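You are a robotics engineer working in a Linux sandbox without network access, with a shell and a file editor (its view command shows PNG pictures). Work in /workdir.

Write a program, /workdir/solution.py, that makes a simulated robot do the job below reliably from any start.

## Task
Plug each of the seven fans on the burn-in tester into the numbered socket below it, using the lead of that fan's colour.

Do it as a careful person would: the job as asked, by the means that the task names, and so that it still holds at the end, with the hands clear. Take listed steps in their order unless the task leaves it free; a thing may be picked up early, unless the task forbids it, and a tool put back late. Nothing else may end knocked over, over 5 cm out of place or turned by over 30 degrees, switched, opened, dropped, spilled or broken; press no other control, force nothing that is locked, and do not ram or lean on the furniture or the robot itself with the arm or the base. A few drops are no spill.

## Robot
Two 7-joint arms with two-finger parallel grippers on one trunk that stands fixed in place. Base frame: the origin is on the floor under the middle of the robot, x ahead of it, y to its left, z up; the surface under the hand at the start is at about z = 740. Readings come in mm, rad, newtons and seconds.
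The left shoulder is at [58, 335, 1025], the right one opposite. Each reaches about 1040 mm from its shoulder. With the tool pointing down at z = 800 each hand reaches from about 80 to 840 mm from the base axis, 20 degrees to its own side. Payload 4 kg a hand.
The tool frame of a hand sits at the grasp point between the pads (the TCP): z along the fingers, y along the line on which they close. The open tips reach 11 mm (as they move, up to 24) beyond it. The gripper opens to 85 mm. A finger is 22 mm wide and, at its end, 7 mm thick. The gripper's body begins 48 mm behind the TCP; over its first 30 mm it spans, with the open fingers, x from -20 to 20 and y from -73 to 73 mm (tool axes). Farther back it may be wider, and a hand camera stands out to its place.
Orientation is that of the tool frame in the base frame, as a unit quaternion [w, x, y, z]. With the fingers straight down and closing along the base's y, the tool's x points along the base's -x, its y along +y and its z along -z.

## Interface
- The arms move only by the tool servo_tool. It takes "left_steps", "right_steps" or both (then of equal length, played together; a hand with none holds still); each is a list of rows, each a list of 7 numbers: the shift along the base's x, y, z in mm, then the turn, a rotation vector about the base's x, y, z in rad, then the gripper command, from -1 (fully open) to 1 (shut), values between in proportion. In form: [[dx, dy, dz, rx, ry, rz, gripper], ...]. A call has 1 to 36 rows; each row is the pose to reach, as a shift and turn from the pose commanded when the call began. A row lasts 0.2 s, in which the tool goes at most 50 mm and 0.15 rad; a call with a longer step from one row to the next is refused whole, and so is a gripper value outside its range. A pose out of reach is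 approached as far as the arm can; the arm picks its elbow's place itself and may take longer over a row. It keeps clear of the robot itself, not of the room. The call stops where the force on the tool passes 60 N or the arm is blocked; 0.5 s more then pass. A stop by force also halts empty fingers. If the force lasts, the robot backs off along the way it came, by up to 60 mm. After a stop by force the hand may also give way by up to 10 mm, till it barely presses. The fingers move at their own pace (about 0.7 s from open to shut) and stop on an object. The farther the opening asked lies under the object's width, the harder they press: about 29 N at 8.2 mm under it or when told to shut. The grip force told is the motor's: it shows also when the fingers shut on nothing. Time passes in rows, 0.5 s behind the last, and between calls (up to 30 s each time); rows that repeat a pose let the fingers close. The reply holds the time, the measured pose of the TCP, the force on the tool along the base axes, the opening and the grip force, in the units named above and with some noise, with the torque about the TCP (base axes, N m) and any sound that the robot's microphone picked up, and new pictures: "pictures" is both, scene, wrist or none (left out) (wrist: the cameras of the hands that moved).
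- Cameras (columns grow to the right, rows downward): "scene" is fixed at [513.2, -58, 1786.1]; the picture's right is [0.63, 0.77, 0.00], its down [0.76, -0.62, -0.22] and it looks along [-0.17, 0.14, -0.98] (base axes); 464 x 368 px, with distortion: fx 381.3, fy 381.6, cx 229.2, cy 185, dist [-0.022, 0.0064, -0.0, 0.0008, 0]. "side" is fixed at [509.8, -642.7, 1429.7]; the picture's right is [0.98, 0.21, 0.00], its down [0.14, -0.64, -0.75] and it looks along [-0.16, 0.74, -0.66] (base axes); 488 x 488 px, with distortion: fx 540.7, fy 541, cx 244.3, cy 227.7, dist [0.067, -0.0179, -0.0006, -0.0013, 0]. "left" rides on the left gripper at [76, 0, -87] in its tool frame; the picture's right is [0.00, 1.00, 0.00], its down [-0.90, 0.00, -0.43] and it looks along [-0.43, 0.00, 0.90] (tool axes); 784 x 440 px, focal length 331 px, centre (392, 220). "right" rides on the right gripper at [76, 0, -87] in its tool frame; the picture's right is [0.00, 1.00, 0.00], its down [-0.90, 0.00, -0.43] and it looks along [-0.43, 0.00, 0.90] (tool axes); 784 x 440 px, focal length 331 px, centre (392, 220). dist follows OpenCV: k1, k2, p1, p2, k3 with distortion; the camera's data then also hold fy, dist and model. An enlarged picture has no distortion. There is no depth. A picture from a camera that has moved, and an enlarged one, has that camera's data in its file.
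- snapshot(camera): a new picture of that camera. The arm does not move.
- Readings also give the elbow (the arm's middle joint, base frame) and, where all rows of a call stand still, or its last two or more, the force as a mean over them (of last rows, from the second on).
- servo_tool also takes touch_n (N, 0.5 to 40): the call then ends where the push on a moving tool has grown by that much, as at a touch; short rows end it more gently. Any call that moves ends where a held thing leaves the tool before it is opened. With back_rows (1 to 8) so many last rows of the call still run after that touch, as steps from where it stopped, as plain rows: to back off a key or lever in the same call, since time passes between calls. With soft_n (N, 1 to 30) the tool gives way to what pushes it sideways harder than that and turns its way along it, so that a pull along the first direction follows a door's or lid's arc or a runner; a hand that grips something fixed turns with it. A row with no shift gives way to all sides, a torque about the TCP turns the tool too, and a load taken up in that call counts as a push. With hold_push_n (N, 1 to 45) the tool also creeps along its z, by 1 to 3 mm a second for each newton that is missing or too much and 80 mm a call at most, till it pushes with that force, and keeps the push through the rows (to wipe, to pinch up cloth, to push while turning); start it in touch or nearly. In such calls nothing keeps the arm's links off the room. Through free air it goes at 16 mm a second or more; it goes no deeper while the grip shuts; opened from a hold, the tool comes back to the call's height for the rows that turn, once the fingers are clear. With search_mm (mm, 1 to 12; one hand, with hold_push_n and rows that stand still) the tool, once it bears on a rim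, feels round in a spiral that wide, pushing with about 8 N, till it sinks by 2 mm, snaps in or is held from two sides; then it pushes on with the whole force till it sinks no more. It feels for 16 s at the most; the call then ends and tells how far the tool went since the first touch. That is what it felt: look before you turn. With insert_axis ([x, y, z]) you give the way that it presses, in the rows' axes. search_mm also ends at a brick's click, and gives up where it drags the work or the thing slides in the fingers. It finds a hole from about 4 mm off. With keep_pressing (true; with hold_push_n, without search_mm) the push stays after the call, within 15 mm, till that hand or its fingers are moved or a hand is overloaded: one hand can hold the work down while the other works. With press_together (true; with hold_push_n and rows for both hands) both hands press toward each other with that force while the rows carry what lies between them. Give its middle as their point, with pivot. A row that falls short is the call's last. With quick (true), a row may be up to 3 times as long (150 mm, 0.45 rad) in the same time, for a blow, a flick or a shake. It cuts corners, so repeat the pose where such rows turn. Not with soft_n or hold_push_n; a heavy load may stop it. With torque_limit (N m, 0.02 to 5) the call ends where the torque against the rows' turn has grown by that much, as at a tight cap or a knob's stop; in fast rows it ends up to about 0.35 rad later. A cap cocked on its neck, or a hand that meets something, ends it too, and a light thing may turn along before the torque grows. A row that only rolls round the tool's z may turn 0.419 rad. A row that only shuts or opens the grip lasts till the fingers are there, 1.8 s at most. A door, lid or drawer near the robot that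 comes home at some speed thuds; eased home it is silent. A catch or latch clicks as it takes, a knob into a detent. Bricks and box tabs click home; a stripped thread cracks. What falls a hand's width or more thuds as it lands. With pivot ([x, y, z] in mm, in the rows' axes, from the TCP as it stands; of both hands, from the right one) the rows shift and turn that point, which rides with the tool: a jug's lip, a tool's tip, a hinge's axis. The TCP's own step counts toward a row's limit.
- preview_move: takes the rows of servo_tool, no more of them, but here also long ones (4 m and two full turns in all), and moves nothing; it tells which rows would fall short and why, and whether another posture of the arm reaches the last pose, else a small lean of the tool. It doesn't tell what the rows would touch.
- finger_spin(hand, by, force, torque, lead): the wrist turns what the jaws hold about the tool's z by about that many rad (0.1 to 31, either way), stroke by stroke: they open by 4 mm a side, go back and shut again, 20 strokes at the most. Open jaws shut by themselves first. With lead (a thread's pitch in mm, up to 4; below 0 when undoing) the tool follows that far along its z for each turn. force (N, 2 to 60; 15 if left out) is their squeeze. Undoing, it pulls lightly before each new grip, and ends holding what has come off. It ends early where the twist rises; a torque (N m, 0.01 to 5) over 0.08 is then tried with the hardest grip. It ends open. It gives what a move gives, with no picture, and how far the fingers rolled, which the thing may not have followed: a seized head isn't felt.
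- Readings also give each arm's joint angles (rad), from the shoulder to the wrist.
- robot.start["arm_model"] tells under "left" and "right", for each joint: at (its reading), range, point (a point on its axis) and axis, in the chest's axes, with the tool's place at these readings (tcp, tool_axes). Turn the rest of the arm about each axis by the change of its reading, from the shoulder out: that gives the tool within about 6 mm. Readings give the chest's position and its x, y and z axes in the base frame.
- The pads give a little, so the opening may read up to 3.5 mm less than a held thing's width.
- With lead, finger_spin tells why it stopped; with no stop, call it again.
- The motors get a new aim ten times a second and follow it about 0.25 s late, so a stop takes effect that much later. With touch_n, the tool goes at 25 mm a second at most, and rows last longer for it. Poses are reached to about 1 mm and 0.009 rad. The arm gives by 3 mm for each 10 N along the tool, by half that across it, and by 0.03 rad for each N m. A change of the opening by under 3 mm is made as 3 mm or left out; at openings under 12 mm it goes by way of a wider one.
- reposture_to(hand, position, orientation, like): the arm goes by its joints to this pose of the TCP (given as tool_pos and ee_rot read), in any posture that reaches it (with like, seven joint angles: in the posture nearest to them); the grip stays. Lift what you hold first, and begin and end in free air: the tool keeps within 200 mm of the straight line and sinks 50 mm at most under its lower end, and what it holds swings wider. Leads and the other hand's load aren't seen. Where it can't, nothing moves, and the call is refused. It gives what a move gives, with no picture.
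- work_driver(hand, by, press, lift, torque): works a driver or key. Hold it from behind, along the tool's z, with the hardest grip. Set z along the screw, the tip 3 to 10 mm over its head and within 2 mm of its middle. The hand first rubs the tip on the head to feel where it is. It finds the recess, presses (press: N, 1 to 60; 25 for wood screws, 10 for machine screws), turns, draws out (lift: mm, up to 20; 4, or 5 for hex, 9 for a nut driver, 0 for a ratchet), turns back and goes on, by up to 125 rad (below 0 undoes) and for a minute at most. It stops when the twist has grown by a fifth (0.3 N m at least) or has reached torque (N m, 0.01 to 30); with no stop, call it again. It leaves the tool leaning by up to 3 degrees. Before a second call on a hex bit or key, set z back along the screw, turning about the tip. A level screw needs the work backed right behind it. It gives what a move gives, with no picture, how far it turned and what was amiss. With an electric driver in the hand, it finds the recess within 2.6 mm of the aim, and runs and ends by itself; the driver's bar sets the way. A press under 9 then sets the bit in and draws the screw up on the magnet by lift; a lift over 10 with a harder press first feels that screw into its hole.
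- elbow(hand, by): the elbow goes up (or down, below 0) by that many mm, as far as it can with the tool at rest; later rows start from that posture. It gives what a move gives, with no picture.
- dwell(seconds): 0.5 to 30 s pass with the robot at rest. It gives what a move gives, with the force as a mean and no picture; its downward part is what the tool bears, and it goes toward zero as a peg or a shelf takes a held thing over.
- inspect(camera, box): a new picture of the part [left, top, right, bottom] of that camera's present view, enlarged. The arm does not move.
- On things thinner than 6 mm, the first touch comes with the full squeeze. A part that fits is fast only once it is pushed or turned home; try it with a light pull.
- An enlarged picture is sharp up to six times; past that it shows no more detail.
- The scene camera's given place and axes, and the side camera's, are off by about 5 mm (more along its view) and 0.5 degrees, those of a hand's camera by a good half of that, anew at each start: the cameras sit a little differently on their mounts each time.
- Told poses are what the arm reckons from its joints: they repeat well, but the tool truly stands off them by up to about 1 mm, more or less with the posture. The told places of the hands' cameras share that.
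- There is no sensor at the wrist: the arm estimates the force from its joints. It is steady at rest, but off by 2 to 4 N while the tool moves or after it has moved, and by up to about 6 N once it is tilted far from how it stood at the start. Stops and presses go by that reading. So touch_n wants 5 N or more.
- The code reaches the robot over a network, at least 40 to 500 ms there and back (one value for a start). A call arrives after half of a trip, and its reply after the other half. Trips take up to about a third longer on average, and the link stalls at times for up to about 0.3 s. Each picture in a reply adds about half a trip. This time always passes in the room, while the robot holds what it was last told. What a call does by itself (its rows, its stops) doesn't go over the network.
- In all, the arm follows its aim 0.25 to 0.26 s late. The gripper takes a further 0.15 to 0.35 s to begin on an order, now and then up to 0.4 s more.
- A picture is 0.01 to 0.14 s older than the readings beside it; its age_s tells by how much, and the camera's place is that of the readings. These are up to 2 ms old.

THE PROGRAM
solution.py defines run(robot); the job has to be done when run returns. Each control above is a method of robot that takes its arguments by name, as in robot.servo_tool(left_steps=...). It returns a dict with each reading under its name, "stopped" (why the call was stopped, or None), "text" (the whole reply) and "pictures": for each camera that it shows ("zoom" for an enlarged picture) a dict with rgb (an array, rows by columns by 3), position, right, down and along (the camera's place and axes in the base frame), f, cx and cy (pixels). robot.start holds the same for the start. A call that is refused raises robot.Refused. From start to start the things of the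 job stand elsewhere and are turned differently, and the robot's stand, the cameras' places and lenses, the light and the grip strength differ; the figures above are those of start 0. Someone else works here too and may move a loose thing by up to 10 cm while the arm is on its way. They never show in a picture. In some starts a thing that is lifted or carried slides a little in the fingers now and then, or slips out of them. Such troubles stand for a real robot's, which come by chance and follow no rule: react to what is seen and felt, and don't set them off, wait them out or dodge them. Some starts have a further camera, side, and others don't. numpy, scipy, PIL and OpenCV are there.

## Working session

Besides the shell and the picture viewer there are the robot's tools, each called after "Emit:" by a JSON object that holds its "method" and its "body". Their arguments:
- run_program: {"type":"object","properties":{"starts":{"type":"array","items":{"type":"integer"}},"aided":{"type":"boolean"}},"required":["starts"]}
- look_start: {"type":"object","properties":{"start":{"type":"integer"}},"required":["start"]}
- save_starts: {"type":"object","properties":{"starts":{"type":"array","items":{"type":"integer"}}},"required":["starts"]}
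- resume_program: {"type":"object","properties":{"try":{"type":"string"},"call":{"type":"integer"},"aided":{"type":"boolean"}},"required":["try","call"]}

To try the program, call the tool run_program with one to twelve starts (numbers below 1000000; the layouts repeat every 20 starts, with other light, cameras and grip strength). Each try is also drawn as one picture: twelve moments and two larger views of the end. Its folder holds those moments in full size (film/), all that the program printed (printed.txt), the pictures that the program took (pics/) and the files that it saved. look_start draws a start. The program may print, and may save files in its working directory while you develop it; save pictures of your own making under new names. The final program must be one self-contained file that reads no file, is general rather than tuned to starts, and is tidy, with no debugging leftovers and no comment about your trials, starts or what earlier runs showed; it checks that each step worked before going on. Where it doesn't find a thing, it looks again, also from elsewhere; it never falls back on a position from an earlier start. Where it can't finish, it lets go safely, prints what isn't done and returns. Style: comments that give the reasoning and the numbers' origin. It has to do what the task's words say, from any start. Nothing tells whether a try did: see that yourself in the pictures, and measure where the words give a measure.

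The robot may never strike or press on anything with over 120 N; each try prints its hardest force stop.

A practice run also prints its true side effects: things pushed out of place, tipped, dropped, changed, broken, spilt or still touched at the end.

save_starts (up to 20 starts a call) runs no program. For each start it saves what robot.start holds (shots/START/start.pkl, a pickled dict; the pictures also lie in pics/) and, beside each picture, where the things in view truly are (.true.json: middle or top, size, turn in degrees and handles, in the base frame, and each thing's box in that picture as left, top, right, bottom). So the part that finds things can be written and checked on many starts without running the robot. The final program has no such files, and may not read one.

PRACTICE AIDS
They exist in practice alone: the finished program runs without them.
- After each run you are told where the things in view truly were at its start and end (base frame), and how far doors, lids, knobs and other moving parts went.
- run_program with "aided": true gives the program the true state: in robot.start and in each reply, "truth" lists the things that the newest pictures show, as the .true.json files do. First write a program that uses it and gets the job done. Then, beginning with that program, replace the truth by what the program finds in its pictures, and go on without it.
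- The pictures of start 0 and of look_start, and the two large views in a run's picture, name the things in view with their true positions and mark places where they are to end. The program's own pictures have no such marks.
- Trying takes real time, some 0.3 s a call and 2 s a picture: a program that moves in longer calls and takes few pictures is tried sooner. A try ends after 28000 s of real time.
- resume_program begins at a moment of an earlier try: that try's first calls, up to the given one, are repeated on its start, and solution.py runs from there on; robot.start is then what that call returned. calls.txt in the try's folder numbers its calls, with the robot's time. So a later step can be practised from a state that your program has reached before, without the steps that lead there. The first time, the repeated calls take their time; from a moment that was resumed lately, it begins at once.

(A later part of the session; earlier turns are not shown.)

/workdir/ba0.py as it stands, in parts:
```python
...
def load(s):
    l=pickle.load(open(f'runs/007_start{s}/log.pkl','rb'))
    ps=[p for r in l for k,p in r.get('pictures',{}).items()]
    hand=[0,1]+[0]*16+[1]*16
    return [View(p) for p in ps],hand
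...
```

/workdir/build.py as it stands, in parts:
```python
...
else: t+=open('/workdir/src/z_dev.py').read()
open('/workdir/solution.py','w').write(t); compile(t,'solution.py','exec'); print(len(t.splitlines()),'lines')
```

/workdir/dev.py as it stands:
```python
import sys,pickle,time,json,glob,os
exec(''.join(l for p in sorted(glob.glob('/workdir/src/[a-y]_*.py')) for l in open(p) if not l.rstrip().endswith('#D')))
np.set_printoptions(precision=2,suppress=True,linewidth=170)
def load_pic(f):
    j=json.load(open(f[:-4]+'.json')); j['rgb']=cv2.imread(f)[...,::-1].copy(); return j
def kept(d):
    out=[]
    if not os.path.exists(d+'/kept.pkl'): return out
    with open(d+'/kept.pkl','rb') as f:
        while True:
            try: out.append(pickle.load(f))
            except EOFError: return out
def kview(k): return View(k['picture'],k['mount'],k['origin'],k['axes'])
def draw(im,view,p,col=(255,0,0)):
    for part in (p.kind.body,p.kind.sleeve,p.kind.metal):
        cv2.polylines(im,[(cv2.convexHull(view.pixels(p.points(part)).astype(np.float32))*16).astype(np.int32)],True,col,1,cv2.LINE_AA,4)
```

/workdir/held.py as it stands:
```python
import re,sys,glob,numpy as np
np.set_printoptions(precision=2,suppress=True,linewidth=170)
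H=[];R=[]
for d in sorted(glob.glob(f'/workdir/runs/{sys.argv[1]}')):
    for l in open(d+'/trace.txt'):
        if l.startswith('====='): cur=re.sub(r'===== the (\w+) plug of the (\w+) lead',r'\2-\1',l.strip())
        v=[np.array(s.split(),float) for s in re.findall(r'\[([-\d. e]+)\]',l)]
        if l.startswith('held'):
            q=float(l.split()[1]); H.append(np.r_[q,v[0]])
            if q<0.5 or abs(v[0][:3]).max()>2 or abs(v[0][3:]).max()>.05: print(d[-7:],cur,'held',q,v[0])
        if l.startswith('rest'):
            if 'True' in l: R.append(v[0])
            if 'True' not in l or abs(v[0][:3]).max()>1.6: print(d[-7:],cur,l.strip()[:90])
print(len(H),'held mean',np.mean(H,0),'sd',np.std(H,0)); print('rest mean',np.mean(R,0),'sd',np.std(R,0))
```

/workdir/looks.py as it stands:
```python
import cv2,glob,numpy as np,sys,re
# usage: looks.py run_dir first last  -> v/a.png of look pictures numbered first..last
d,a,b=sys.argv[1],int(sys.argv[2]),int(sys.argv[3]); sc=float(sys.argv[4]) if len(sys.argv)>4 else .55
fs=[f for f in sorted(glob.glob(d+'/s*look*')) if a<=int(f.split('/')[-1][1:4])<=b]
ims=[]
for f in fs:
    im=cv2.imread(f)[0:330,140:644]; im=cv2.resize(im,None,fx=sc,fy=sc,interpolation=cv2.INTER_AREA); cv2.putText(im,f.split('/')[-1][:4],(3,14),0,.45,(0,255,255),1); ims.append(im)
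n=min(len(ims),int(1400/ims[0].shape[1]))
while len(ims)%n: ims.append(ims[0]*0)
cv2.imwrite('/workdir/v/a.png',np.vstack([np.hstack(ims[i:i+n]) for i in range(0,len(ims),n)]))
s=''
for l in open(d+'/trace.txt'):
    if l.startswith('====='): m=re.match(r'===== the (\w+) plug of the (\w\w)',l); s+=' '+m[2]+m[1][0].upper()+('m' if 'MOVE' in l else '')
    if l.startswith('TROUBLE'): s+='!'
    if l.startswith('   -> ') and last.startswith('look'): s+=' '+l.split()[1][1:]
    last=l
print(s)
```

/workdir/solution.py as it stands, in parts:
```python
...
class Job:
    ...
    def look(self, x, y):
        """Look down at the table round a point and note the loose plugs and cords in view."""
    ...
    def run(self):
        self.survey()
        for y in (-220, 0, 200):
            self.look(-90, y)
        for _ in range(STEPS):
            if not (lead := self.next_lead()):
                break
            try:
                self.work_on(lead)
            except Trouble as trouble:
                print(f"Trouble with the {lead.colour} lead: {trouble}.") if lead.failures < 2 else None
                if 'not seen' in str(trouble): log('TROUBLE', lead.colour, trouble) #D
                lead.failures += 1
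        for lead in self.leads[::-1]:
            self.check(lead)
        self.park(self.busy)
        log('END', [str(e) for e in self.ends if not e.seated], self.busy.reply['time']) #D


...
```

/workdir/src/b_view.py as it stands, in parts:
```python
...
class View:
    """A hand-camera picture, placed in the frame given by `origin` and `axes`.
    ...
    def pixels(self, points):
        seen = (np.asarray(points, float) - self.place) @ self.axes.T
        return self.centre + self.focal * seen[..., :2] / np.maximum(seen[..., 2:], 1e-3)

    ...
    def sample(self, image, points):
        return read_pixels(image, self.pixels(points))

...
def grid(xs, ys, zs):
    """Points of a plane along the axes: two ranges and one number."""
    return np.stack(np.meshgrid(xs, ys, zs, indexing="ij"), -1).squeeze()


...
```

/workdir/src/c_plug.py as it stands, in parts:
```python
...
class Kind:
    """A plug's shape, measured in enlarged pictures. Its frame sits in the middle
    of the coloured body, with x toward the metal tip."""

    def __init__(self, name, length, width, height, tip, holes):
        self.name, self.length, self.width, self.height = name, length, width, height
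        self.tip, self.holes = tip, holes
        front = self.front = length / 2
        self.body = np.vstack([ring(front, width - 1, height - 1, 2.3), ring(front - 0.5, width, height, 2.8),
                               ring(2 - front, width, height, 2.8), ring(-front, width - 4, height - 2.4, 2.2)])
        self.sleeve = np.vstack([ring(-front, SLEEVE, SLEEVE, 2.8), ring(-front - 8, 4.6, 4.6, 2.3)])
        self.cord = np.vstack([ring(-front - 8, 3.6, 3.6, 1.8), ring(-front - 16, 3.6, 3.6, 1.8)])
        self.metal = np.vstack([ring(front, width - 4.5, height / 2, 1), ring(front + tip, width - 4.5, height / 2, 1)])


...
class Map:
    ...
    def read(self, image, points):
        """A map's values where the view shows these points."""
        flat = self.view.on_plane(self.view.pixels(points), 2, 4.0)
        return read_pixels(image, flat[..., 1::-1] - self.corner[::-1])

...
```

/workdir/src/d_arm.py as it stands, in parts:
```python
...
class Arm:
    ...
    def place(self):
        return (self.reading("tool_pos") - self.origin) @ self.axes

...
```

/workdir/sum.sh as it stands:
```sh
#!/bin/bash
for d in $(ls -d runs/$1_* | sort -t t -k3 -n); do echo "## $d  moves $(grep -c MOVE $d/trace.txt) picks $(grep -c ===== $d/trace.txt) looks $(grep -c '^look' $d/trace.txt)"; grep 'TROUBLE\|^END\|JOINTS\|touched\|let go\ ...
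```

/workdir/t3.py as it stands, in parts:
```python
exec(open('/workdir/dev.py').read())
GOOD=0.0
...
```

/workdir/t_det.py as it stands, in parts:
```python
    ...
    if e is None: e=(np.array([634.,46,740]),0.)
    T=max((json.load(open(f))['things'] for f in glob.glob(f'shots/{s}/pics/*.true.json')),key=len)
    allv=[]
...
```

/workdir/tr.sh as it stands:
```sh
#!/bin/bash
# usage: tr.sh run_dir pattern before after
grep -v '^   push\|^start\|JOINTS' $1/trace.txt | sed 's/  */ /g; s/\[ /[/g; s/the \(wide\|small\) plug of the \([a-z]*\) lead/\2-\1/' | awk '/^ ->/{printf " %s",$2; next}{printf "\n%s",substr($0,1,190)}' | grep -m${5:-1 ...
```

Emit:
{"method": "run_program", "body": {"starts": [1,2,4,6,7,8,9,19]}}

```text
start 1: the program ran to its end; ended at 786 s after 477 calls; force stops 0; side effects: none; picture: runs/021_start1/film.png
truly, at the start (base frame, mm): test lead middle [295.0, 238.0, 743.0]; wide plug middle [375.0, 239.0, 744.0], turned -106.0 degrees; small plug middle [360.0, 193.0, 745.0], turned -108.0 degrees; test lead middle [356.0, 188.0, 742.0]; wide plug middle [434.0, 202.0, 744.0], turned -95.0 degrees; small plug middle [430.0, 162.0, 744.0], turned -94.0 degrees; test lead middle [321.0, 61.0, 742.0]; wide plug middle [395.0, 88.0, 744.0], turned -84.0 degrees; small plug middle [399.0, 48.0, 744.0], turned -84.0 degrees; test lead middle [363.0, -26.0, 742.0]; wide plug middle [438.0, -3.0, 744.0], turned -88.0 degrees; small plug middle [439.0, -43.0, 744.0], turned -88.0 degrees; test lead middle [306.0, -105.0, 742.0]; wide plug middle [381.0, -80.0, 744.0], turned -86.0 degrees; small plug middle [384.0, -119.0, 744.0], turned -86.0 degrees; test lead middle [351.0, -175.0, 742.0]
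truly, at the end (base frame, mm): test lead middle [430.0, 202.0, 797.0]; wide plug middle [474.0, 240.0, 770.0], turned -90.0 degrees; small plug middle [524.0, 200.0, 822.0], turned -90.0 degrees; test lead middle [430.0, 122.0, 798.0]; wide plug middle [474.0, 160.0, 770.0], turned -90.0 degrees; small plug middle [524.0, 120.0, 822.0], turned -90.0 degrees; test lead middle [429.0, 42.0, 797.0]; wide plug middle [474.0, 80.0, 770.0], turned -90.0 degrees; small plug middle [524.0, 40.0, 822.0], turned -90.0 degrees; test lead middle [430.0, -37.0, 799.0]; wide plug middle [474.0, 0.0, 770.0], turned -90.0 degrees; small plug middle [524.0, -40.0, 822.0], turned -90.0 degrees; test lead middle [429.0, -118.0, 797.0]; wide plug middle [474.0, -80.0, 770.0], turned -90.0 degrees; small plug middle [524.0, -120.0, 822.0], turned -90.0 degrees; test lead middle [430.0, -197.0, 798.0]
Trouble with the white lead: it did not snap in.

start 2: the program ran to its end; ended at 784 s after 466 calls; force stops 0; side effects: none; picture: runs/021_start2/film.png
truly, at the start (base frame, mm): test lead middle [493.0, 320.0, 742.0]; wide plug middle [572.0, 328.0, 744.0], turned -100.0 degrees; small plug middle [565.0, 288.0, 744.0], turned -100.0 degrees; test lead middle [498.0, 198.0, 742.0]; wide plug middle [574.0, 216.0, 744.0], turned -92.0 degrees; small plug middle [573.0, 176.0, 744.0], turned -92.0 degrees; test lead middle [527.0, 119.0, 742.0]; wide plug middle [603.0, 144.0, 744.0], turned -87.0 degrees; small plug middle [605.0, 104.0, 744.0], turned -87.0 degrees; test lead middle [511.0, 66.0, 742.0]; wide plug middle [590.0, 66.0, 744.0], turned -105.0 degrees; small plug middle [580.0, 27.0, 744.0], turned -105.0 degrees; test lead middle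 [450.0, -63.0, 742.0]; wide plug middle [525.0, -38.0, 744.0], turned -86.0 degrees; small plug middle [527.0, -78.0, 744.0], turned -86.0 degrees; test lead middle [511.0, -108.0, 742.0]
truly, at the end (base frame, mm): test lead middle [580.0, 252.0, 798.0]; wide plug middle [624.0, 290.0, 770.0], turned -90.0 degrees; small plug middle [674.0, 250.0, 822.0], turned -90.0 degrees; test lead middle [580.0, 172.0, 797.0]; wide plug middle [624.0, 210.0, 770.0], turned -90.0 degrees; small plug middle [674.0, 170.0, 822.0], turned -90.0 degrees; test lead middle [579.0, 92.0, 797.0]; wide plug middle [624.0, 130.0, 770.0], turned -90.0 degrees; small plug middle [674.0, 90.0, 822.0], turned -90.0 degrees; test lead middle [580.0, 12.0, 797.0]; wide plug middle [624.0, 50.0, 770.0], turned -90.0 degrees; small plug middle [674.0, 10.0, 822.0], turned -90.0 degrees; test lead middle [579.0, -68.0, 797.0]; wide plug middle [624.0, -30.0, 770.0], turned -90.0 degrees; small plug middle [674.0, -70.0, 822.0], turned -90.0 degrees; test lead middle [581.0, -151.0, 798.0]

start 4: the program ran to its end; ended at 764 s after 428 calls; force stops 0; side effects: none; picture: runs/021_start4/film.png
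truly, at the start (base frame, mm): test lead middle [322.0, 401.0, 742.0]; wide plug middle [401.0, 396.0, 744.0], turned -109.0 degrees; small plug middle [387.0, 358.0, 744.0], turned -109.0 degrees; test lead middle [283.0, 247.0, 742.0]; wide plug middle [361.0, 261.0, 744.0], turned -95.0 degrees; small plug middle [357.0, 221.0, 744.0], turned -95.0 degrees; test lead middle [319.0, 170.0, 742.0]; wide plug middle [397.0, 185.0, 744.0], turned -93.0 degrees; small plug middle [394.0, 146.0, 744.0], turned -93.0 degrees; test lead middle [317.0, 50.0, 742.0]; wide plug middle [377.0, 95.0, 744.0], turned -60.0 degrees; small plug middle [397.0, 60.0, 744.0], turned -60.0 degrees; test lead middle [290.0, -5.0, 743.0]; wide plug middle [363.0, 14.0, 744.0], turned -85.0 degrees; small plug middle [366.0, -26.0, 744.0], turned -85.0 degrees; test lead middle [222.0, -41.0, 742.0]
truly, at the end (base frame, mm): test lead middle [380.0, 302.0, 797.0]; wide plug middle [424.0, 340.0, 770.0], turned -90.0 degrees; small plug middle [474.0, 300.0, 822.0], turned -90.0 degrees; test lead middle [380.0, 222.0, 797.0]; wide plug middle [424.0, 260.0, 770.0], turned -90.0 degrees; small plug middle [474.0, 220.0, 822.0], turned -90.0 degrees; test lead middle [379.0, 142.0, 797.0]; wide plug middle [424.0, 180.0, 770.0], turned -90.0 degrees; small plug middle [474.0, 140.0, 822.0], turned -90.0 degrees; test lead middle [377.0, 72.0, 799.0]; wide plug middle [424.0, 100.0, 770.0], turned -90.0 degrees; small plug middle [474.0, 60.0, 822.0], turned -90.0 degrees; test lead middle [377.0, -10.0, 797.0]; wide plug middle [424.0, 20.0, 770.0], turned -90.0 degrees; small plug middle [474.0, -20.0, 822.0], turned -90.0 degrees; test lead middle [380.0, -98.0, 798.0]

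start 6: the program ran to its end; ended at 1011 s after 555 calls; force stops 0; side effects: none; picture: runs/021_start6/film.png
truly, at the start (base frame, mm): test lead middle [331.0, 259.0, 742.0]; wide plug middle [405.0, 288.0, 744.0], turned -84.0 degrees; small plug middle [409.0, 249.0, 744.0], turned -84.0 degrees; test lead middle [357.0, 167.0, 742.0]; wide plug middle [426.0, 206.0, 744.0], turned -76.0 degrees; small plug middle [436.0, 167.0, 744.0], turned -76.0 degrees; test lead middle [423.0, 102.0, 742.0]; wide plug middle [494.0, 138.0, 744.0], turned -78.0 degrees; small plug middle [502.0, 99.0, 744.0], turned -78.0 degrees; test lead middle [354.0, 43.0, 743.0]; wide plug middle [430.0, 63.0, 744.0], turned -91.0 degrees; small plug middle [430.0, 22.0, 745.0], turned -91.0 degrees; test lead middle [425.0, 26.0, 742.0]; wide plug middle [501.0, 47.0, 744.0], turned -89.0 degrees; small plug middle [501.0, 7.0, 744.0], turned -89.0 degrees; test lead middle [396.0, -166.0, 742.0]
truly, at the end (base frame, mm): test lead middle [480.0, 252.0, 798.0]; wide plug middle [524.0, 290.0, 770.0], turned -90.0 degrees; small plug middle [574.0, 250.0, 822.0], turned -90.0 degrees; test lead middle [480.0, 172.0, 797.0]; wide plug middle [524.0, 210.0, 770.0], turned -90.0 degrees; small plug middle [574.0, 170.0, 822.0], turned -90.0 degrees; test lead middle [479.0, 92.0, 797.0]; wide plug middle [524.0, 130.0, 770.0], turned -90.0 degrees; small plug middle [574.0, 90.0, 822.0], turned -90.0 degrees; test lead middle [479.0, 15.0, 795.0]; wide plug middle [524.0, 50.0, 770.0], turned -90.0 degrees; small plug middle [574.0, 10.0, 822.0], turned -90.0 degrees; test lead middle [463.0, -13.0, 783.0]; wide plug middle [514.0, -33.0, 750.0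], turned -110.0 degrees; small plug middle [497.0, -51.0, 747.0], turned -106.0 degrees; test lead middle [480.0, -148.0, 799.0]
Trouble with the green lead: the fingers shut to 4.0 mm.
Trouble with the purple lead: the fingers shut to 11.2 mm.
Trouble with the purple lead: the fingers shut to 2.4 mm.
Trouble with the purple lead: it had slid in the fingers.
Trouble with the purple lead: the fingers shut to 8.0 mm.

start 7: the program ran to its end; ended at 698 s after 424 calls; force stops 0; side effects: none; picture: runs/021_start7/film.png
truly, at the start (base frame, mm): test lead middle [393.0, 230.0, 742.0]; wide plug middle [443.0, 292.0, 744.0], turned -53.0 degrees; small plug middle [466.0, 260.0, 744.0], turned -54.0 degrees; test lead middle [375.0, 189.0, 744.0]; wide plug middle [450.0, 211.0, 745.0], turned -89.0 degrees; small plug middle [452.0, 170.0, 744.0], turned -90.0 degrees; test lead middle [396.0, 126.0, 742.0]; wide plug middle [475.0, 133.0, 744.0], turned -100.0 degrees; small plug middle [468.0, 93.0, 744.0], turned -100.0 degrees; test lead middle [374.0, 46.0, 742.0]; wide plug middle [453.0, 45.0, 744.0], turned -106.0 degrees; small plug middle [441.0, 7.0, 744.0], turned -106.0 degrees; test lead middle [372.0, -46.0, 742.0]; wide plug middle [450.0, -37.0, 744.0], turned -98.0 degrees; small plug middle [445.0, -76.0, 744.0], turned -98.0 degrees; test lead middle [351.0, -119.0, 742.0]
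truly, at the end (base frame, mm): test lead middle [480.0, 252.0, 797.0]; wide plug middle [524.0, 290.0, 770.0], turned -90.0 degrees; small plug middle [574.0, 250.0, 822.0], turned -90.0 degrees; test lead middle [480.0, 172.0, 797.0]; wide plug middle [524.0, 210.0, 770.0], turned -90.0 degrees; small plug middle [574.0, 170.0, 822.0], turned -90.0 degrees; test lead middle [479.0, 92.0, 797.0]; wide plug middle [524.0, 130.0, 770.0], turned -90.0 degrees; small plug middle [574.0, 90.0, 822.0], turned -90.0 degrees; test lead middle [480.0, 13.0, 797.0]; wide plug middle [524.0, 50.0, 770.0], turned -90.0 degrees; small plug middle [574.0, 10.0, 822.0], turned -90.0 degrees; test lead middle [480.0, -67.0, 797.0]; wide plug middle [524.0, -30.0, 770.0], turned -90.0 degrees; small plug middle [574.0, -70.0, 822.0], turned -90.0 degrees; test lead middle [480.0, -147.0, 798.0]

start 8: the program ran to its end; ended at 674 s after 421 calls; force stops 0; side effects: none; picture: runs/021_start8/film.png
truly, at the start (base frame, mm): test lead middle [402.0, 320.0, 742.0]; wide plug middle [469.0, 361.0, 744.0], turned -73.0 degrees; small plug middle [481.0, 323.0, 744.0], turned -73.0 degrees; test lead middle [365.0, 267.0, 742.0]; wide plug middle [444.0, 267.0, 744.0], turned -105.0 degrees; small plug middle [433.0, 229.0, 744.0], turned -105.0 degrees; test lead middle [420.0, 204.0, 742.0]; wide plug middle [499.0, 183.0, 744.0], turned -128.0 degrees; small plug middle [474.0, 152.0, 744.0], turned -128.0 degrees; test lead middle [359.0, 72.0, 742.0]; wide plug middle [430.0, 108.0, 744.0], turned -78.0 degrees; small plug middle [438.0, 69.0, 744.0], turned -78.0 degrees; test lead middle [412.0, -10.0, 742.0]; wide plug middle [482.0, 27.0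, 744.0], turned -77.0 degrees; small plug middle [491.0, -12.0, 744.0], turned -77.0 degrees; test lead middle [414.0, -66.0, 742.0]
truly, at the end (base frame, mm): test lead middle [480.0, 302.0, 798.0]; wide plug middle [524.0, 340.0, 770.0], turned -90.0 degrees; small plug middle [574.0, 300.0, 822.0], turned -90.0 degrees; test lead middle [480.0, 222.0, 797.0]; wide plug middle [524.0, 260.0, 770.0], turned -90.0 degrees; small plug middle [574.0, 220.0, 822.0], turned -90.0 degrees; test lead middle [484.0, 134.0, 798.0]; wide plug middle [524.0, 180.0, 770.0], turned -90.0 degrees; small plug middle [574.0, 140.0, 822.0], turned -90.0 degrees; test lead middle [480.0, 62.0, 797.0]; wide plug middle [524.0, 100.0, 770.0], turned -90.0 degrees; small plug middle [574.0, 60.0, 822.0], turned -90.0 degrees; test lead middle [480.0, -17.0, 797.0]; wide plug middle [524.0, 20.0, 770.0], turned -90.0 degrees; small plug middle [574.0, -20.0, 822.0], turned -90.0 degrees; test lead middle [480.0, -98.0, 797.0]

start 9: the program ran to its end; ended at 989 s after 529 calls; force stops 0; side effects: none; picture: runs/021_start9/film.png
truly, at the start (base frame, mm): test lead middle [379.0, 298.0, 742.0]; wide plug middle [445.0, 345.0, 744.0], turned -69.0 degrees; small plug middle [455.0, 305.0, 744.0], turned -69.0 degrees; test lead middle [348.0, 245.0, 743.0]; wide plug middle [426.0, 241.0, 745.0], turned -108.0 degrees; small plug middle [415.0, 207.0, 744.0], turned -104.0 degrees; test lead middle [442.0, 200.0, 742.0]; wide plug middle [495.0, 262.0, 744.0], turned -81.0 degrees; small plug middle [501.0, 222.0, 744.0], turned -81.0 degrees; test lead middle [394.0, 79.0, 742.0]; wide plug middle [471.0, 96.0, 744.0], turned -93.0 degrees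; small plug middle [469.0, 56.0, 744.0], turned -93.0 degrees; test lead middle [421.0, -2.0, 742.0]; wide plug middle [499.0, 13.0, 744.0], turned -94.0 degrees; small plug middle [496.0, -27.0, 744.0], turned -93.0 degrees; test lead middle [355.0, -73.0, 742.0]
truly, at the end (base frame, mm): test lead middle [480.0, 302.0, 797.0]; wide plug middle [524.0, 340.0, 770.0], turned -90.0 degrees; small plug middle [574.0, 300.0, 822.0], turned -90.0 degrees; test lead middle [478.0, 233.0, 798.0]; wide plug middle [524.0, 260.0, 770.0], turned -90.0 degrees; small plug middle [574.0, 220.0, 822.0], turned -90.0 degrees; test lead middle [455.0, 190.0, 782.0]; wide plug middle [524.0, 180.0, 770.0], turned -90.0 degrees; small plug middle [482.0, 140.0, 752.0], turned 160.0 degrees; test lead middle [480.0, 62.0, 798.0]; wide plug middle [524.0, 100.0, 770.0], turned -90.0 degrees; small plug middle [574.0, 60.0, 822.0], turned -90.0 degrees; test lead middle [480.0, -17.0, 796.0]; wide plug middle [524.0, 20.0, 770.0], turned -90.0 degrees; small plug middle [574.0, -20.0, 822.0], turned -90.0 degrees; test lead middle [480.0, -97.0, 797.0]
Trouble with the yellow lead: the fingers met something on their way down.
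Trouble with the yellow lead: the fingers met something on their way down.

start 19: the program ran to its end; ended at 820 s after 481 calls; force stops 0; side effects: none; picture: runs/021_start19/film.png
truly, at the start (base frame, mm): test lead middle [296.0, 262.0, 742.0]; wide plug middle [375.0, 256.0, 744.0], turned -110.0 degrees; small plug middle [361.0, 218.0, 744.0], turned -110.0 degrees; test lead middle [238.0, 144.0, 742.0]; wide plug middle [316.0, 155.0, 744.0], turned -97.0 degrees; small plug middle [311.0, 115.0, 744.0], turned -97.0 degrees; test lead middle [302.0, 99.0, 742.0]; wide plug middle [383.0, 97.0, 744.0], turned -127.0 degrees; small plug middle [359.0, 65.0, 744.0], turned -127.0 degrees; test lead middle [301.0, 6.0, 742.0]; wide plug middle [380.0, 9.0, 744.0], turned -103.0 degrees; small plug middle [370.0, -30.0, 744.0], turned -103.0 degrees; test lead middle [296.0, -114.0, 742.0]; wide plug middle [371.0, -87.0, 744.0], turned -85.0 degrees; small plug middle [374.0, -127.0, 744.0], turned -85.0 degrees; test lead middle [243.0, -164.0, 742.0]
truly, at the end (base frame, mm): test lead middle [380.0, 202.0, 797.0]; wide plug middle [424.0, 240.0, 770.0], turned -90.0 degrees; small plug middle [474.0, 200.0, 822.0], turned -90.0 degrees; test lead middle [380.0, 122.0, 797.0]; wide plug middle [424.0, 160.0, 770.0], turned -90.0 degrees; small plug middle [474.0, 120.0, 822.0], turned -90.0 degrees; test lead middle [394.0, 24.0, 797.0]; wide plug middle [424.0, 80.0, 770.0], turned -90.0 degrees; small plug middle [474.0, 40.0, 822.0], turned -90.0 degrees; test lead middle [380.0, -38.0, 797.0]; wide plug middle [424.0, 0.0, 770.0], turned -90.0 degrees; small plug middle [474.0, -40.0, 822.0], turned -90.0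 degrees; test lead middle [380.0, -118.0, 797.0]; wide plug middle [424.0, -80.0, 770.0], turned -90.0 degrees; small plug middle [474.0, -120.0, 822.0], turned -90.0 degrees; test lead middle [380.0, -198.0, 797.0]
```

```bash
cd /workdir && ./sum.sh 021 8; python looks.py runs/021_start9 1 75 0.45
```

```text
## runs/021_start1  moves 10 picks 25 looks 28
      1 TROUBLE white-small it did not snap in None
      1 END [] 786.2
## runs/021_start2  moves 12 picks 26 looks 30
      1 END [] 784.3
## runs/021_start4  moves 8 picks 22 looks 26
      1 END [] 763.4
## runs/021_start6  moves 15 picks 36 looks 39
      1  JOINTS left [450.3 429.8 1009.4] [-0.7 0.32 -0.59 1.66 -2.96 -1.23 0.06]
      1 TROUBLE green-small the fingers shut to 4.0 mm None
      1 TROUBLE purple-wide the fingers shut to 11.2 mm None
      1 TROUBLE purple-wide the fingers shut to 2.4 mm None
      1  JOINTS right [483.9 -76.5 787.4] [1.1 0.76 0.65 2.27 -2.54 0.41 -2.57]
      1  JOINTS right [485.2 -76.1 773.6] [1.08 0.8 0.64 2.26 -2.55 0.44 -2.57]
      1  JOINTS right [485.1 -76.3 773.6] [1.08 0.8 0.64 2.26 -2.55 0.44 -2.57]
      1  JOINTS right [476.7 -76.5 844.3] [1.05 0.54 0.55 2.25 -2.43 0.18 -2.6 ]
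## runs/021_start7  moves 8 picks 22 looks 28
      1 END [] 698.1
## runs/021_start8  moves 8 picks 22 looks 25
      1 END [] 673.7
## runs/021_start9  moves 14 picks 35 looks 39
      1 touched [0.63 0.27 8.3 ] [3.3 3.4 3.9]
      1 TROUBLE yellow-small the fingers met something on their way down stopped in row 5 (left hand): the force on the tool changed by as much
      1 touched [-0.87 -0.48 14.21] [3.5 3.2 3.8]
      1 TROUBLE yellow-small the fingers met something on their way down stopped in row 3 (left hand): the force on the tool changed by as much
      1 TROUBLE yellow-small the left hand did not get to [-77. 24. 36.] stopped in row 11 (left hand): the force on the tool changed by as muc
      1 TROUBLE yellow-small the left hand did not get to [-75. 25. 36.] stopped in row 11 (left hand): the force on the tool changed by as muc
      1  JOINTS left [479.5 137.7 919.4] [0.15 0.62 -0.39 1.49 -2.98 -1.22 -0.57]
      1 touched [-0.25 -0.84 16.76] [2.6 2.7 3.2]
## runs/021_start19  moves 13 picks 27 looks 31
      1 END [] 819.4
 001 002 003 004 piSm 006 blWm 008 blSm 010 grSm 012 puSm 014 whSm 016 whWm 018 whSm 020 orWm 022 orSm 024 025 blWm 027 yeSm 029 yeWm 031 blSm 033 orW 036 whW 039 puW 042 grW 045 yeW 048 blW 051 piW 054 piS 057 blS 060 yeS! 062 yeS! 064 grS 067 puS 070 whS 073 orS 076 yeS! 078 yeS! 080 yeS! 082 yeS! 084 yeS! 086 yeS!
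```

View /workdir/v/a.png

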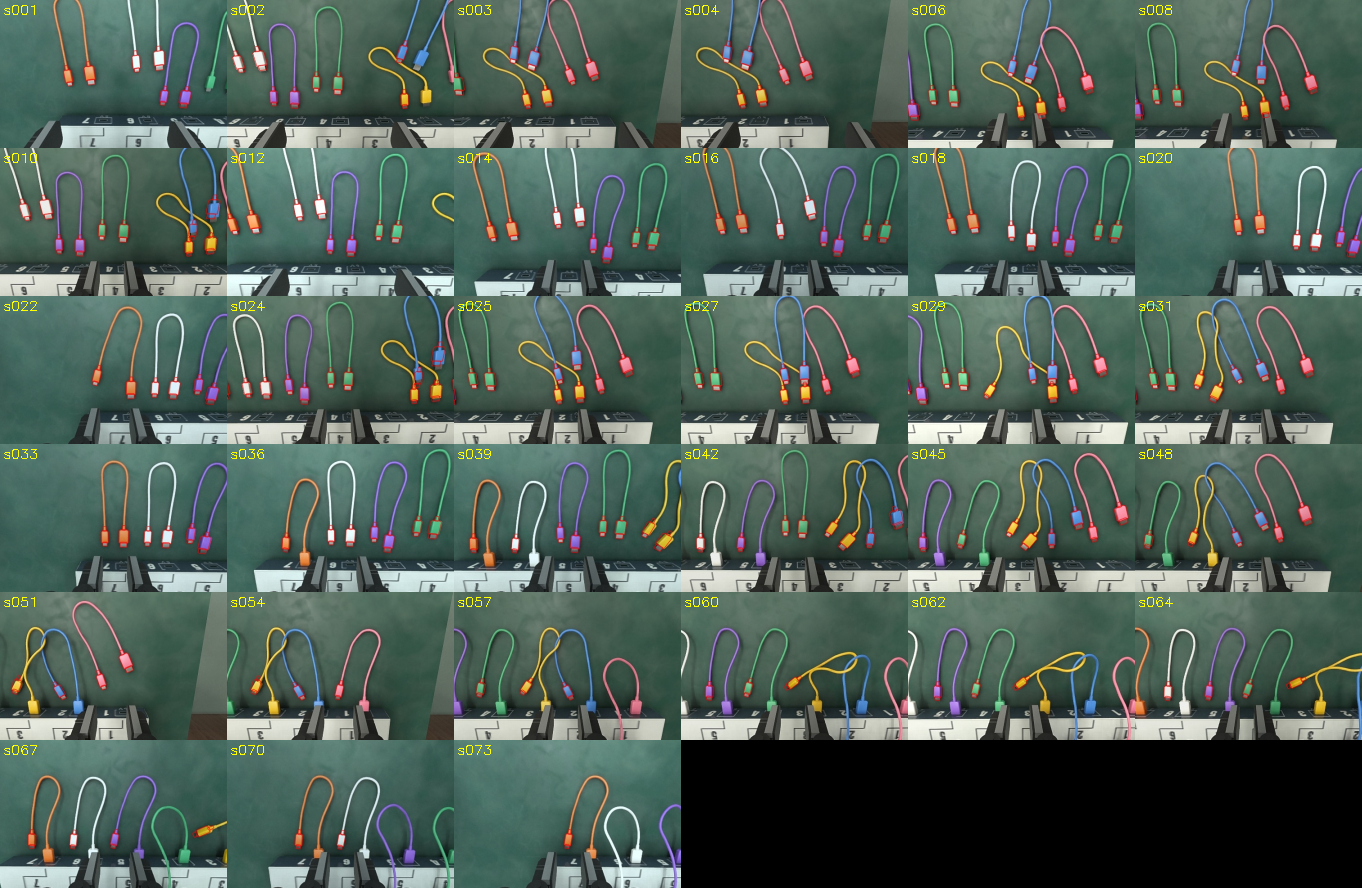

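```bash
cd /workdir && python looks.py runs/021_start6 1 66 0.45
```

```text
 001 002 003 004 piWm 006 piSm 008 blWm 010 blSm 012 puSm 014 puWm 016 whSm 018 orWm 020 orSm 022 grWm 024 grSm! 026 grSm 028 orW 031 whW 034 puWm! 036 puWm! 038 puWm 040 puW 043 grW 046 yeW 049 blW 052 piW 055 piS 058 blS 061 yeS 064 grS 067 puS! 070 puS! 072 whS 075 orS 078 puS! 080 puS! 082 puS! 084 puS! 086 puS! 088 puS!
```

View /workdir/v/a.png

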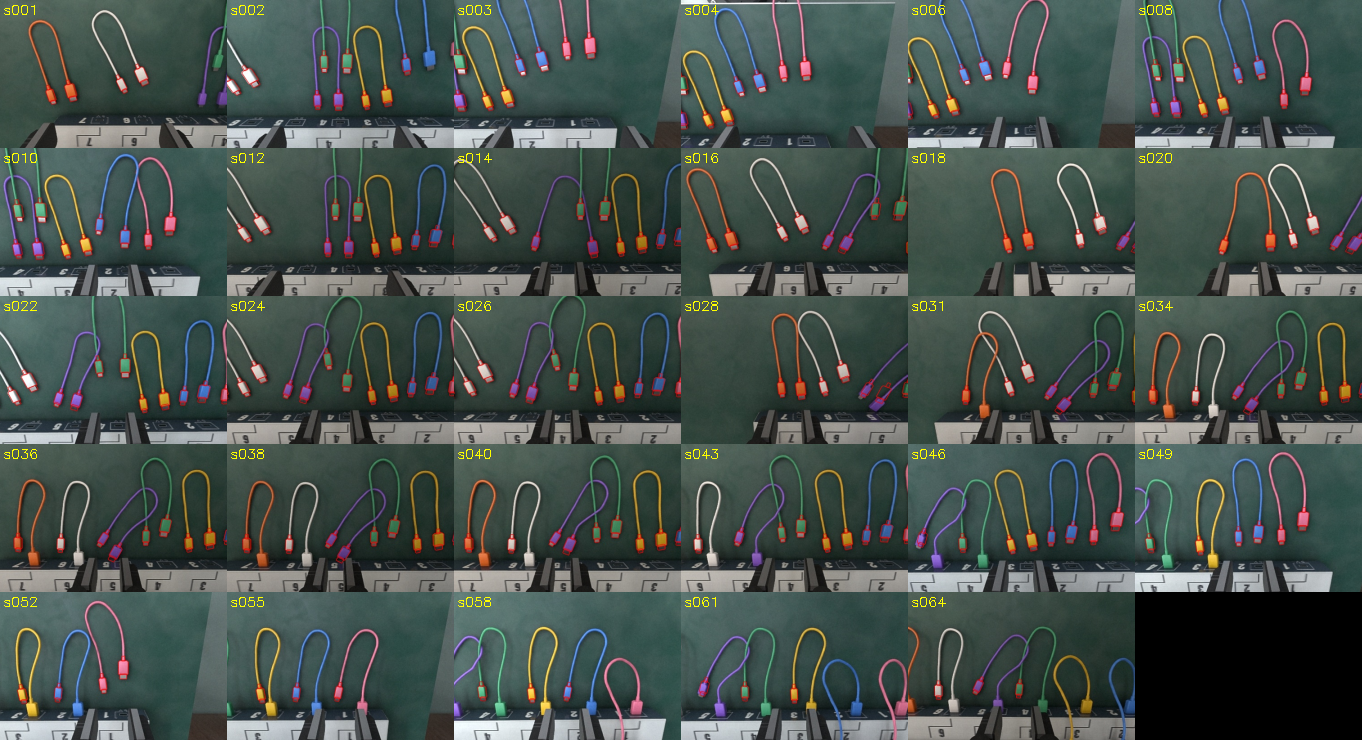

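```bash
cd /workdir && cat > crop.py <<'E'
exec(open('/workdir/dev.py').read())
# usage: crop.py run_dir y_centre half_width scale look_indices...  (plan view of the k-th looks)
d=sys.argv[1]; yc=float(sys.argv[2]); hw=float(sys.argv[3]); sc=float(sys.argv[4])
ks=[k for t,k in kept(d) if t=='over']; names=[f.split('/')[-1][1:4] for f in sorted(glob.glob(d+'/s*look*'))]
ims=[]
for n in sys.argv[5:]:
    v=kview(ks[names.index('%03d'%int(n))])
    P=grid(np.arange(-230,10,1/sc),np.arange(yc-hw,yc+hw,1/sc),4.0)
    im=v.sample(v.rgb,P)[...,::-1].copy(); cv2.putText(im,n,(3,16),0,.55,(0,255,255),1); ims.append(im)
n=min(len(ims),int(1500/ims[0].shape[1]))
while len(ims)%n: ims.append(ims[0]*0)
cv2.imwrite('/workdir/v/a.png',np.vstack([np.hstack(ims[i:i+n]) for i in range(0,len(ims),n)]))
E
python crop.py runs/021_start6 -40 70 2.1 12 14 22 26 36
```

```text
(no output)
```

View /workdir/v/a.png

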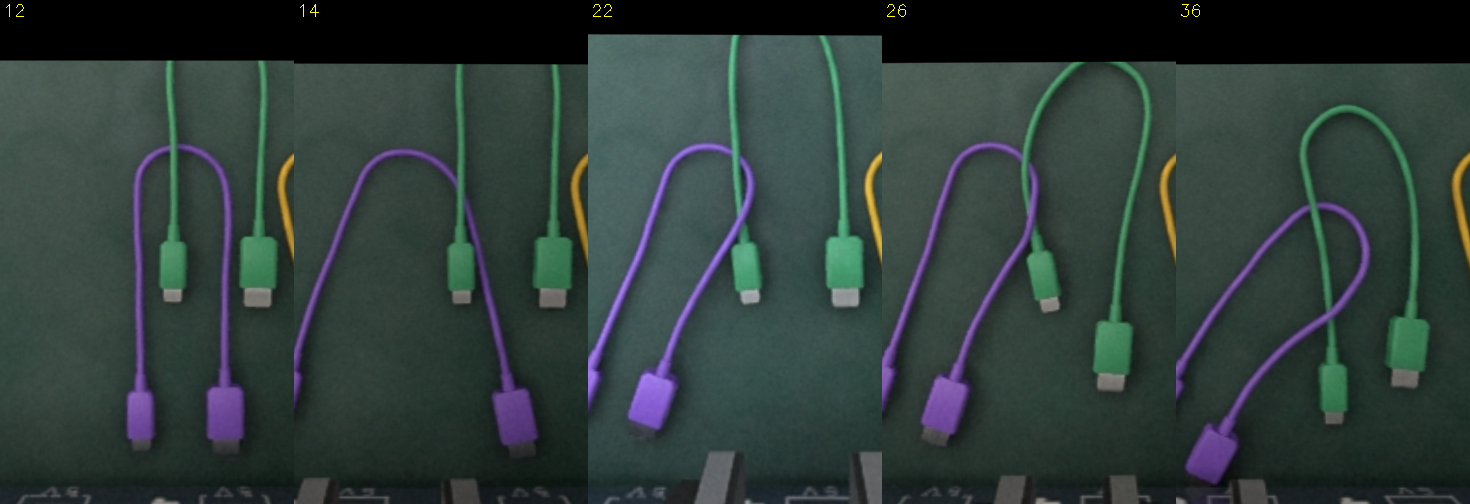

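```bash
cd /workdir && cp solution.py sol_021.py && cat > /tmp/surv.py <<'E'
s=open('/workdir/solution.py').read()
s=s.replace('''        for y in (-220, 0, 200):
            self.look(-90, y)
''','''        for y in (-240, -120, 0, 120, 240):
            self.look(-135, y)
        return
''')
open('/workdir/solution.py','w').write(s)
E
ls runs | grep -c . ; for s in 2 3 5 12 13 14 18; do for d in runs/*_start$s; do echo -n "$d $(ls $d/s*look* 2>/dev/null | wc -l); "; done; echo; done
```

```text
61
runs/007_start2 0; runs/011_start2 0; runs/014_start2 0; runs/019_start2 21; runs/020_start2 25; runs/021_start2 30; 
runs/011_start3 0; runs/017_start3 8; 
runs/011_start5 0; 
runs/012_start12 0; runs/017_start12 8; 
runs/012_start13 0; 
runs/012_start14 0; 
runs/012_start18 0; 
```

```bash
cd /workdir && cat > /tmp/lay.py <<'E'
exec(open('/workdir/dev.py').read())
ims=[]
for s in range(20):
    st=pickle.load(open(f'shots/{s}/start.pkl','rb'))
    pics=st['pictures']
    T={}
    for f in glob.glob(f'shots/{s}/pics/*.true.json'):
        for t in json.load(open(f))['things']: T[(t['name'],tuple(t['centre']))]=t
    L=sorted([t for t in T.values() if t['name']=='test lead'],key=lambda t:-t['centre'][1])
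    c=np.mean([t['centre'] for t in L],0)
    print(s,len(L),[int(t['top_z']-740) for t in L])
    P=grid(np.arange(c[0]+140,c[0]-130,-1.0),np.arange(c[1]+340,c[1]-340,-1.0),743.0)
    vs=[View(pics[k],np.zeros(6),np.zeros(3),np.eye(3)) for k in ('left','right')]
    def ok(v):
        px=v.pixels(P); return (px[...,1]>0)&(px[...,1]<268)&(px[...,0]>0)&(px[...,0]<783)
    d=[np.where(ok(v),abs(P[...,1]-v.place[1]),1e4) for v in vs]
    im=np.choose(np.argmin(d,0)[...,None],[v.sample(v.rgb,P) for v in vs]).copy()
    cv2.putText(im,str(s),(5,30),0,1,(255,255,0),2); ims.append(im[:270,:680])
sel=[2,3,5,12,13,14,18,10]
cv2.imwrite('v/a.png',np.vstack([np.hstack([ims[j] for j in sel[i:i+2]]) for i in range(0,len(sel),2)])[...,::-1])
E
python /tmp/lay.py
```

```text
0 6 [5, 5, 5, 5, 5, 5]
1 6 [6, 5, 5, 5, 5, 5]
2 6 [5, 5, 5, 5, 5, 5]
3 6 [5, 5, 5, 5, 5, 5]
4 6 [5, 5, 5, 5, 5, 6]
5 6 [5, 5, 5, 5, 5, 5]
6 6 [5, 5, 5, 6, 5, 5]
7 6 [5, 6, 5, 5, 5, 5]
8 6 [5, 5, 5, 5, 5, 5]
9 6 [5, 5, 5, 5, 5, 5]
10 6 [5, 5, 5, 5, 7, 6]
11 6 [5, 5, 5, 5, 5, 5]
12 6 [5, 5, 5, 5, 5, 5]
13 6 [5, 5, 5, 5, 5, 5]
14 6 [5, 5, 5, 5, 5, 5]
15 6 [5, 5, 9, 7, 5, 5]
16 6 [5, 5, 5, 6, 5, 5]
17 6 [5, 5, 6, 5, 5, 5]
18 6 [5, 5, 5, 5, 5, 5]
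19 6 [5, 5, 5, 5, 5, 5]
```

View /workdir/v/a.png

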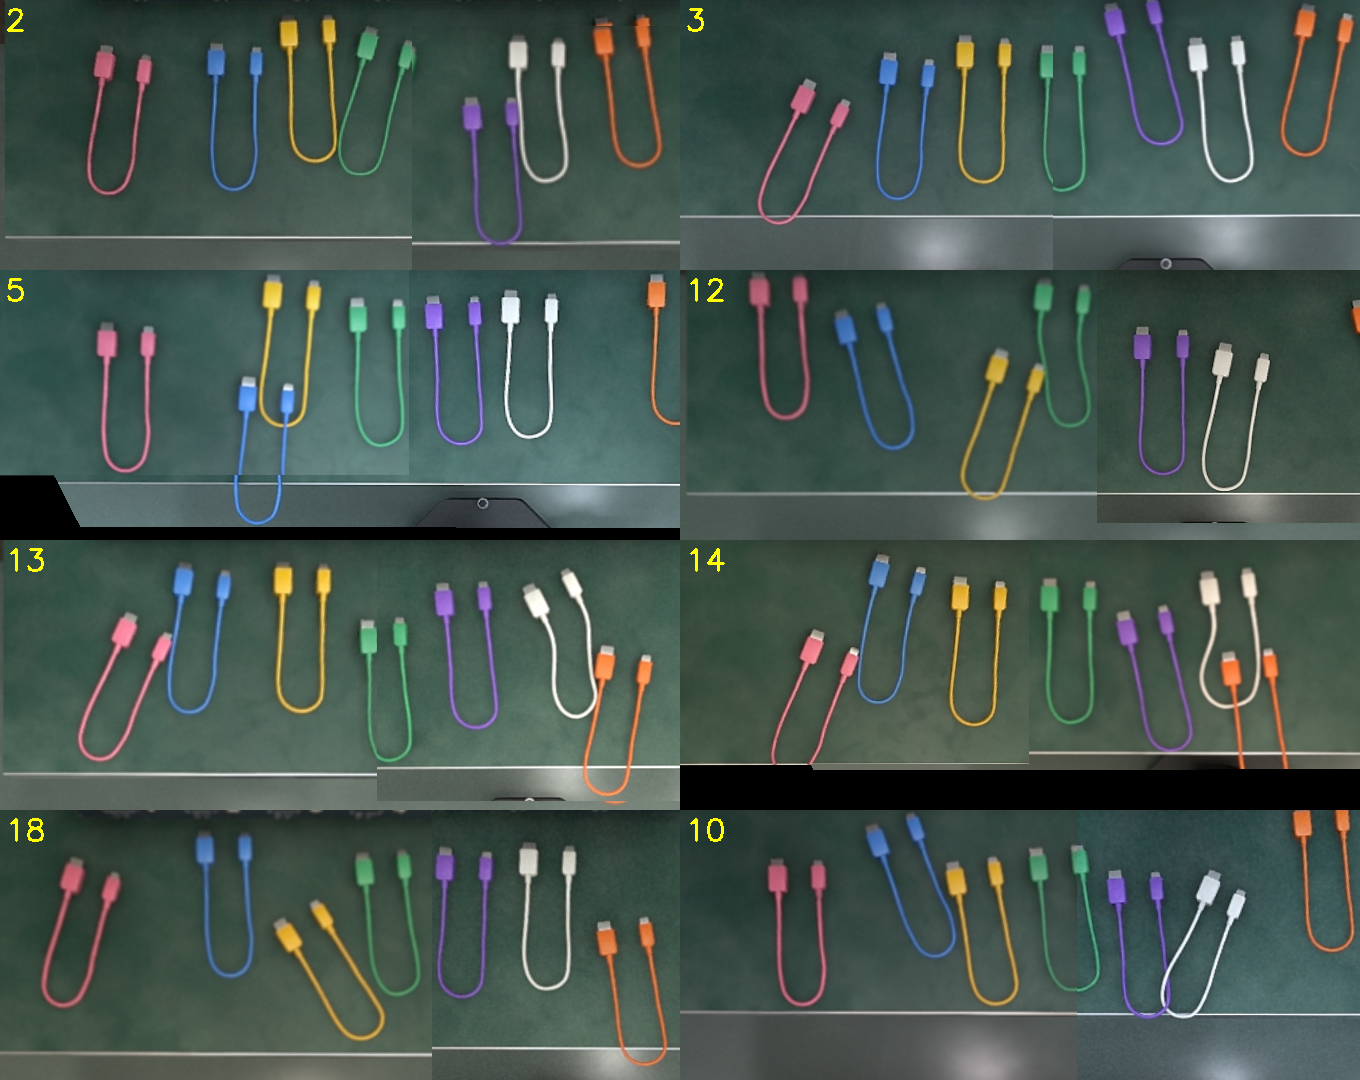

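```bash
cd /workdir && ./tr.sh runs/021_start1 'TROUBLE' 16 14 1 | cut -c1-150; python held.py '021_*'; grep -A12 '===== the small plug of the yellow lead  ' runs/021_start9/trace.txt | head -9 | cut -c1-160
```

```text
held 1.0 [-0.27 -0.38 -1.42 0.01 0.02 -0. ] s056
rest True [0.26 0.08 -0.3 -0. -0. 0. ] [-3.4 -0.69 -0.9 ]
look right -90 -122.31 puS(-34,-2,-10,q1.00) whS(-35,-5,-13,q0.93) s057
===== purple-small right 633.1
hover 1.0 [-33.97 -121.69 4.42 -0.17 0.02 -0.01]  s058
grip 0 [-3. 0. 21.24] [-0.17 -0. -0.01] 21.5 True 5.01 16.39
shut 12.4 [0.39 -0.26 0.31] [-1. -0.4 1.7]
held 1.0 [0.05 -0.28 0.07 -0. -0.01 0. ] s059
rest True [0.51 -0.02 0.29 -0. 0. -0.01] [-4.3 -2.29 1.6 ]
look right -90 -204.83 whS(-35,-4,-12,q1.00) orS(-35,-2,-10,q0.99) s060
===== white-small right 662.3
hover 1.0 [-35.47 -203.82 4.46 -0.22 0.02 -0.01]  s061
grip 0 [-3. 0. 21.22] [-0.22 -0. -0.01] 21.5 True 7.0 15.87
shut 12.4 [0.69 0.72 0.88] [0.4 -0.9 1.9]
held 0.62 [0.28 -0.19 1.75 -0. -0.03 0. ] s062
rest False [3.02 0.42 -2.09 0. -0. 0. ] [-3.1 -1.59 -5.1 ]
TROUBLE white-small it did not snap in None
lay [-48. -196.] 0.0
look right -90 -204.07 whS(-37,-4,-13,q1.00) orS(-35,-2,-9,q1.00) s063
===== white-small right 706.2
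hover 1.0 [-36.99 -203.49 4.46 -0.23 0.02 -0.01]  s064
grip 0 [-3. 0. 21.16] [-0.23 -0. -0.01] 21.5 True 8.53 16.47
shut 12.4 [0.52 0.23 0.44] [-1.8 -0.6 1.8]
held 0.62 [0.02 -0.31 0.68 0. -0. 0. ] s065
rest True [0.15 -0.48 0.99 -0. 0. -0.01] [-4.2 -1.09 3.5 ]
look right -90 -282.04 orS(-35,-1,-9,q1.00) s066
===== orange-small right 734.7
hover 1.0 [-35.39 -281.55 4.49 -0.16 0.02 -0.01]  s067
grip 0 [-3. 0. 21.18] [-0.16 -0. -0.01] 21.5 True 10.64 15.64
shut 12.4 [-0.1 -0.45 0.1 ] [-1.4 -1.3 1.3]
held 1.0 [0.01 -0.13 -0.13 0. -0.01 -0. ] s068
_start1 white-small  right 662.3 rest False [ 3.02  0.42 -2.09  0.   -0.    0.  ] [-3.1  -1.59 -5.1 ]
_start6 purple-small  right 778.5 held 0.39 [-0.   -2.03 -0.88  0.02  0.01  0.  ]
112 held mean [ 0.94  0.02 -0.01  0.14  0.   -0.01  0.  ] sd [0.14 0.09 0.74 0.53 0.   0.01 0.01]
rest mean [ 0.15  0.02  0.44  0.   -0.   -0.  ] sd [0.41 0.35 0.39 0.   0.   0.  ]
===== the small plug of the yellow lead  left 698.2
hover 0.94 [-51.61  38.16  11.61  -0.78  -0.5    1.18] [0.27 0.88 0.94 0.37 0.21 0.15]
   -> s061
grip 5 [-7.9   3.99 26.24] [-0.78 -0.    1.18] 17.5 True 3.46 1.51
touched [0.63 0.27 8.3 ] [3.3 3.4 3.9]
TROUBLE the small plug of the yellow lead the fingers met something on their way down stopped in row 5 (left hand): the force on the tool changed by as much
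look left -90 37.23 yeS(-49,-2,-51,q0.55) grS(-38,-9,-19,q0.99)
   -> s062
===== the small plug of the yellow lead  left 714.8
```

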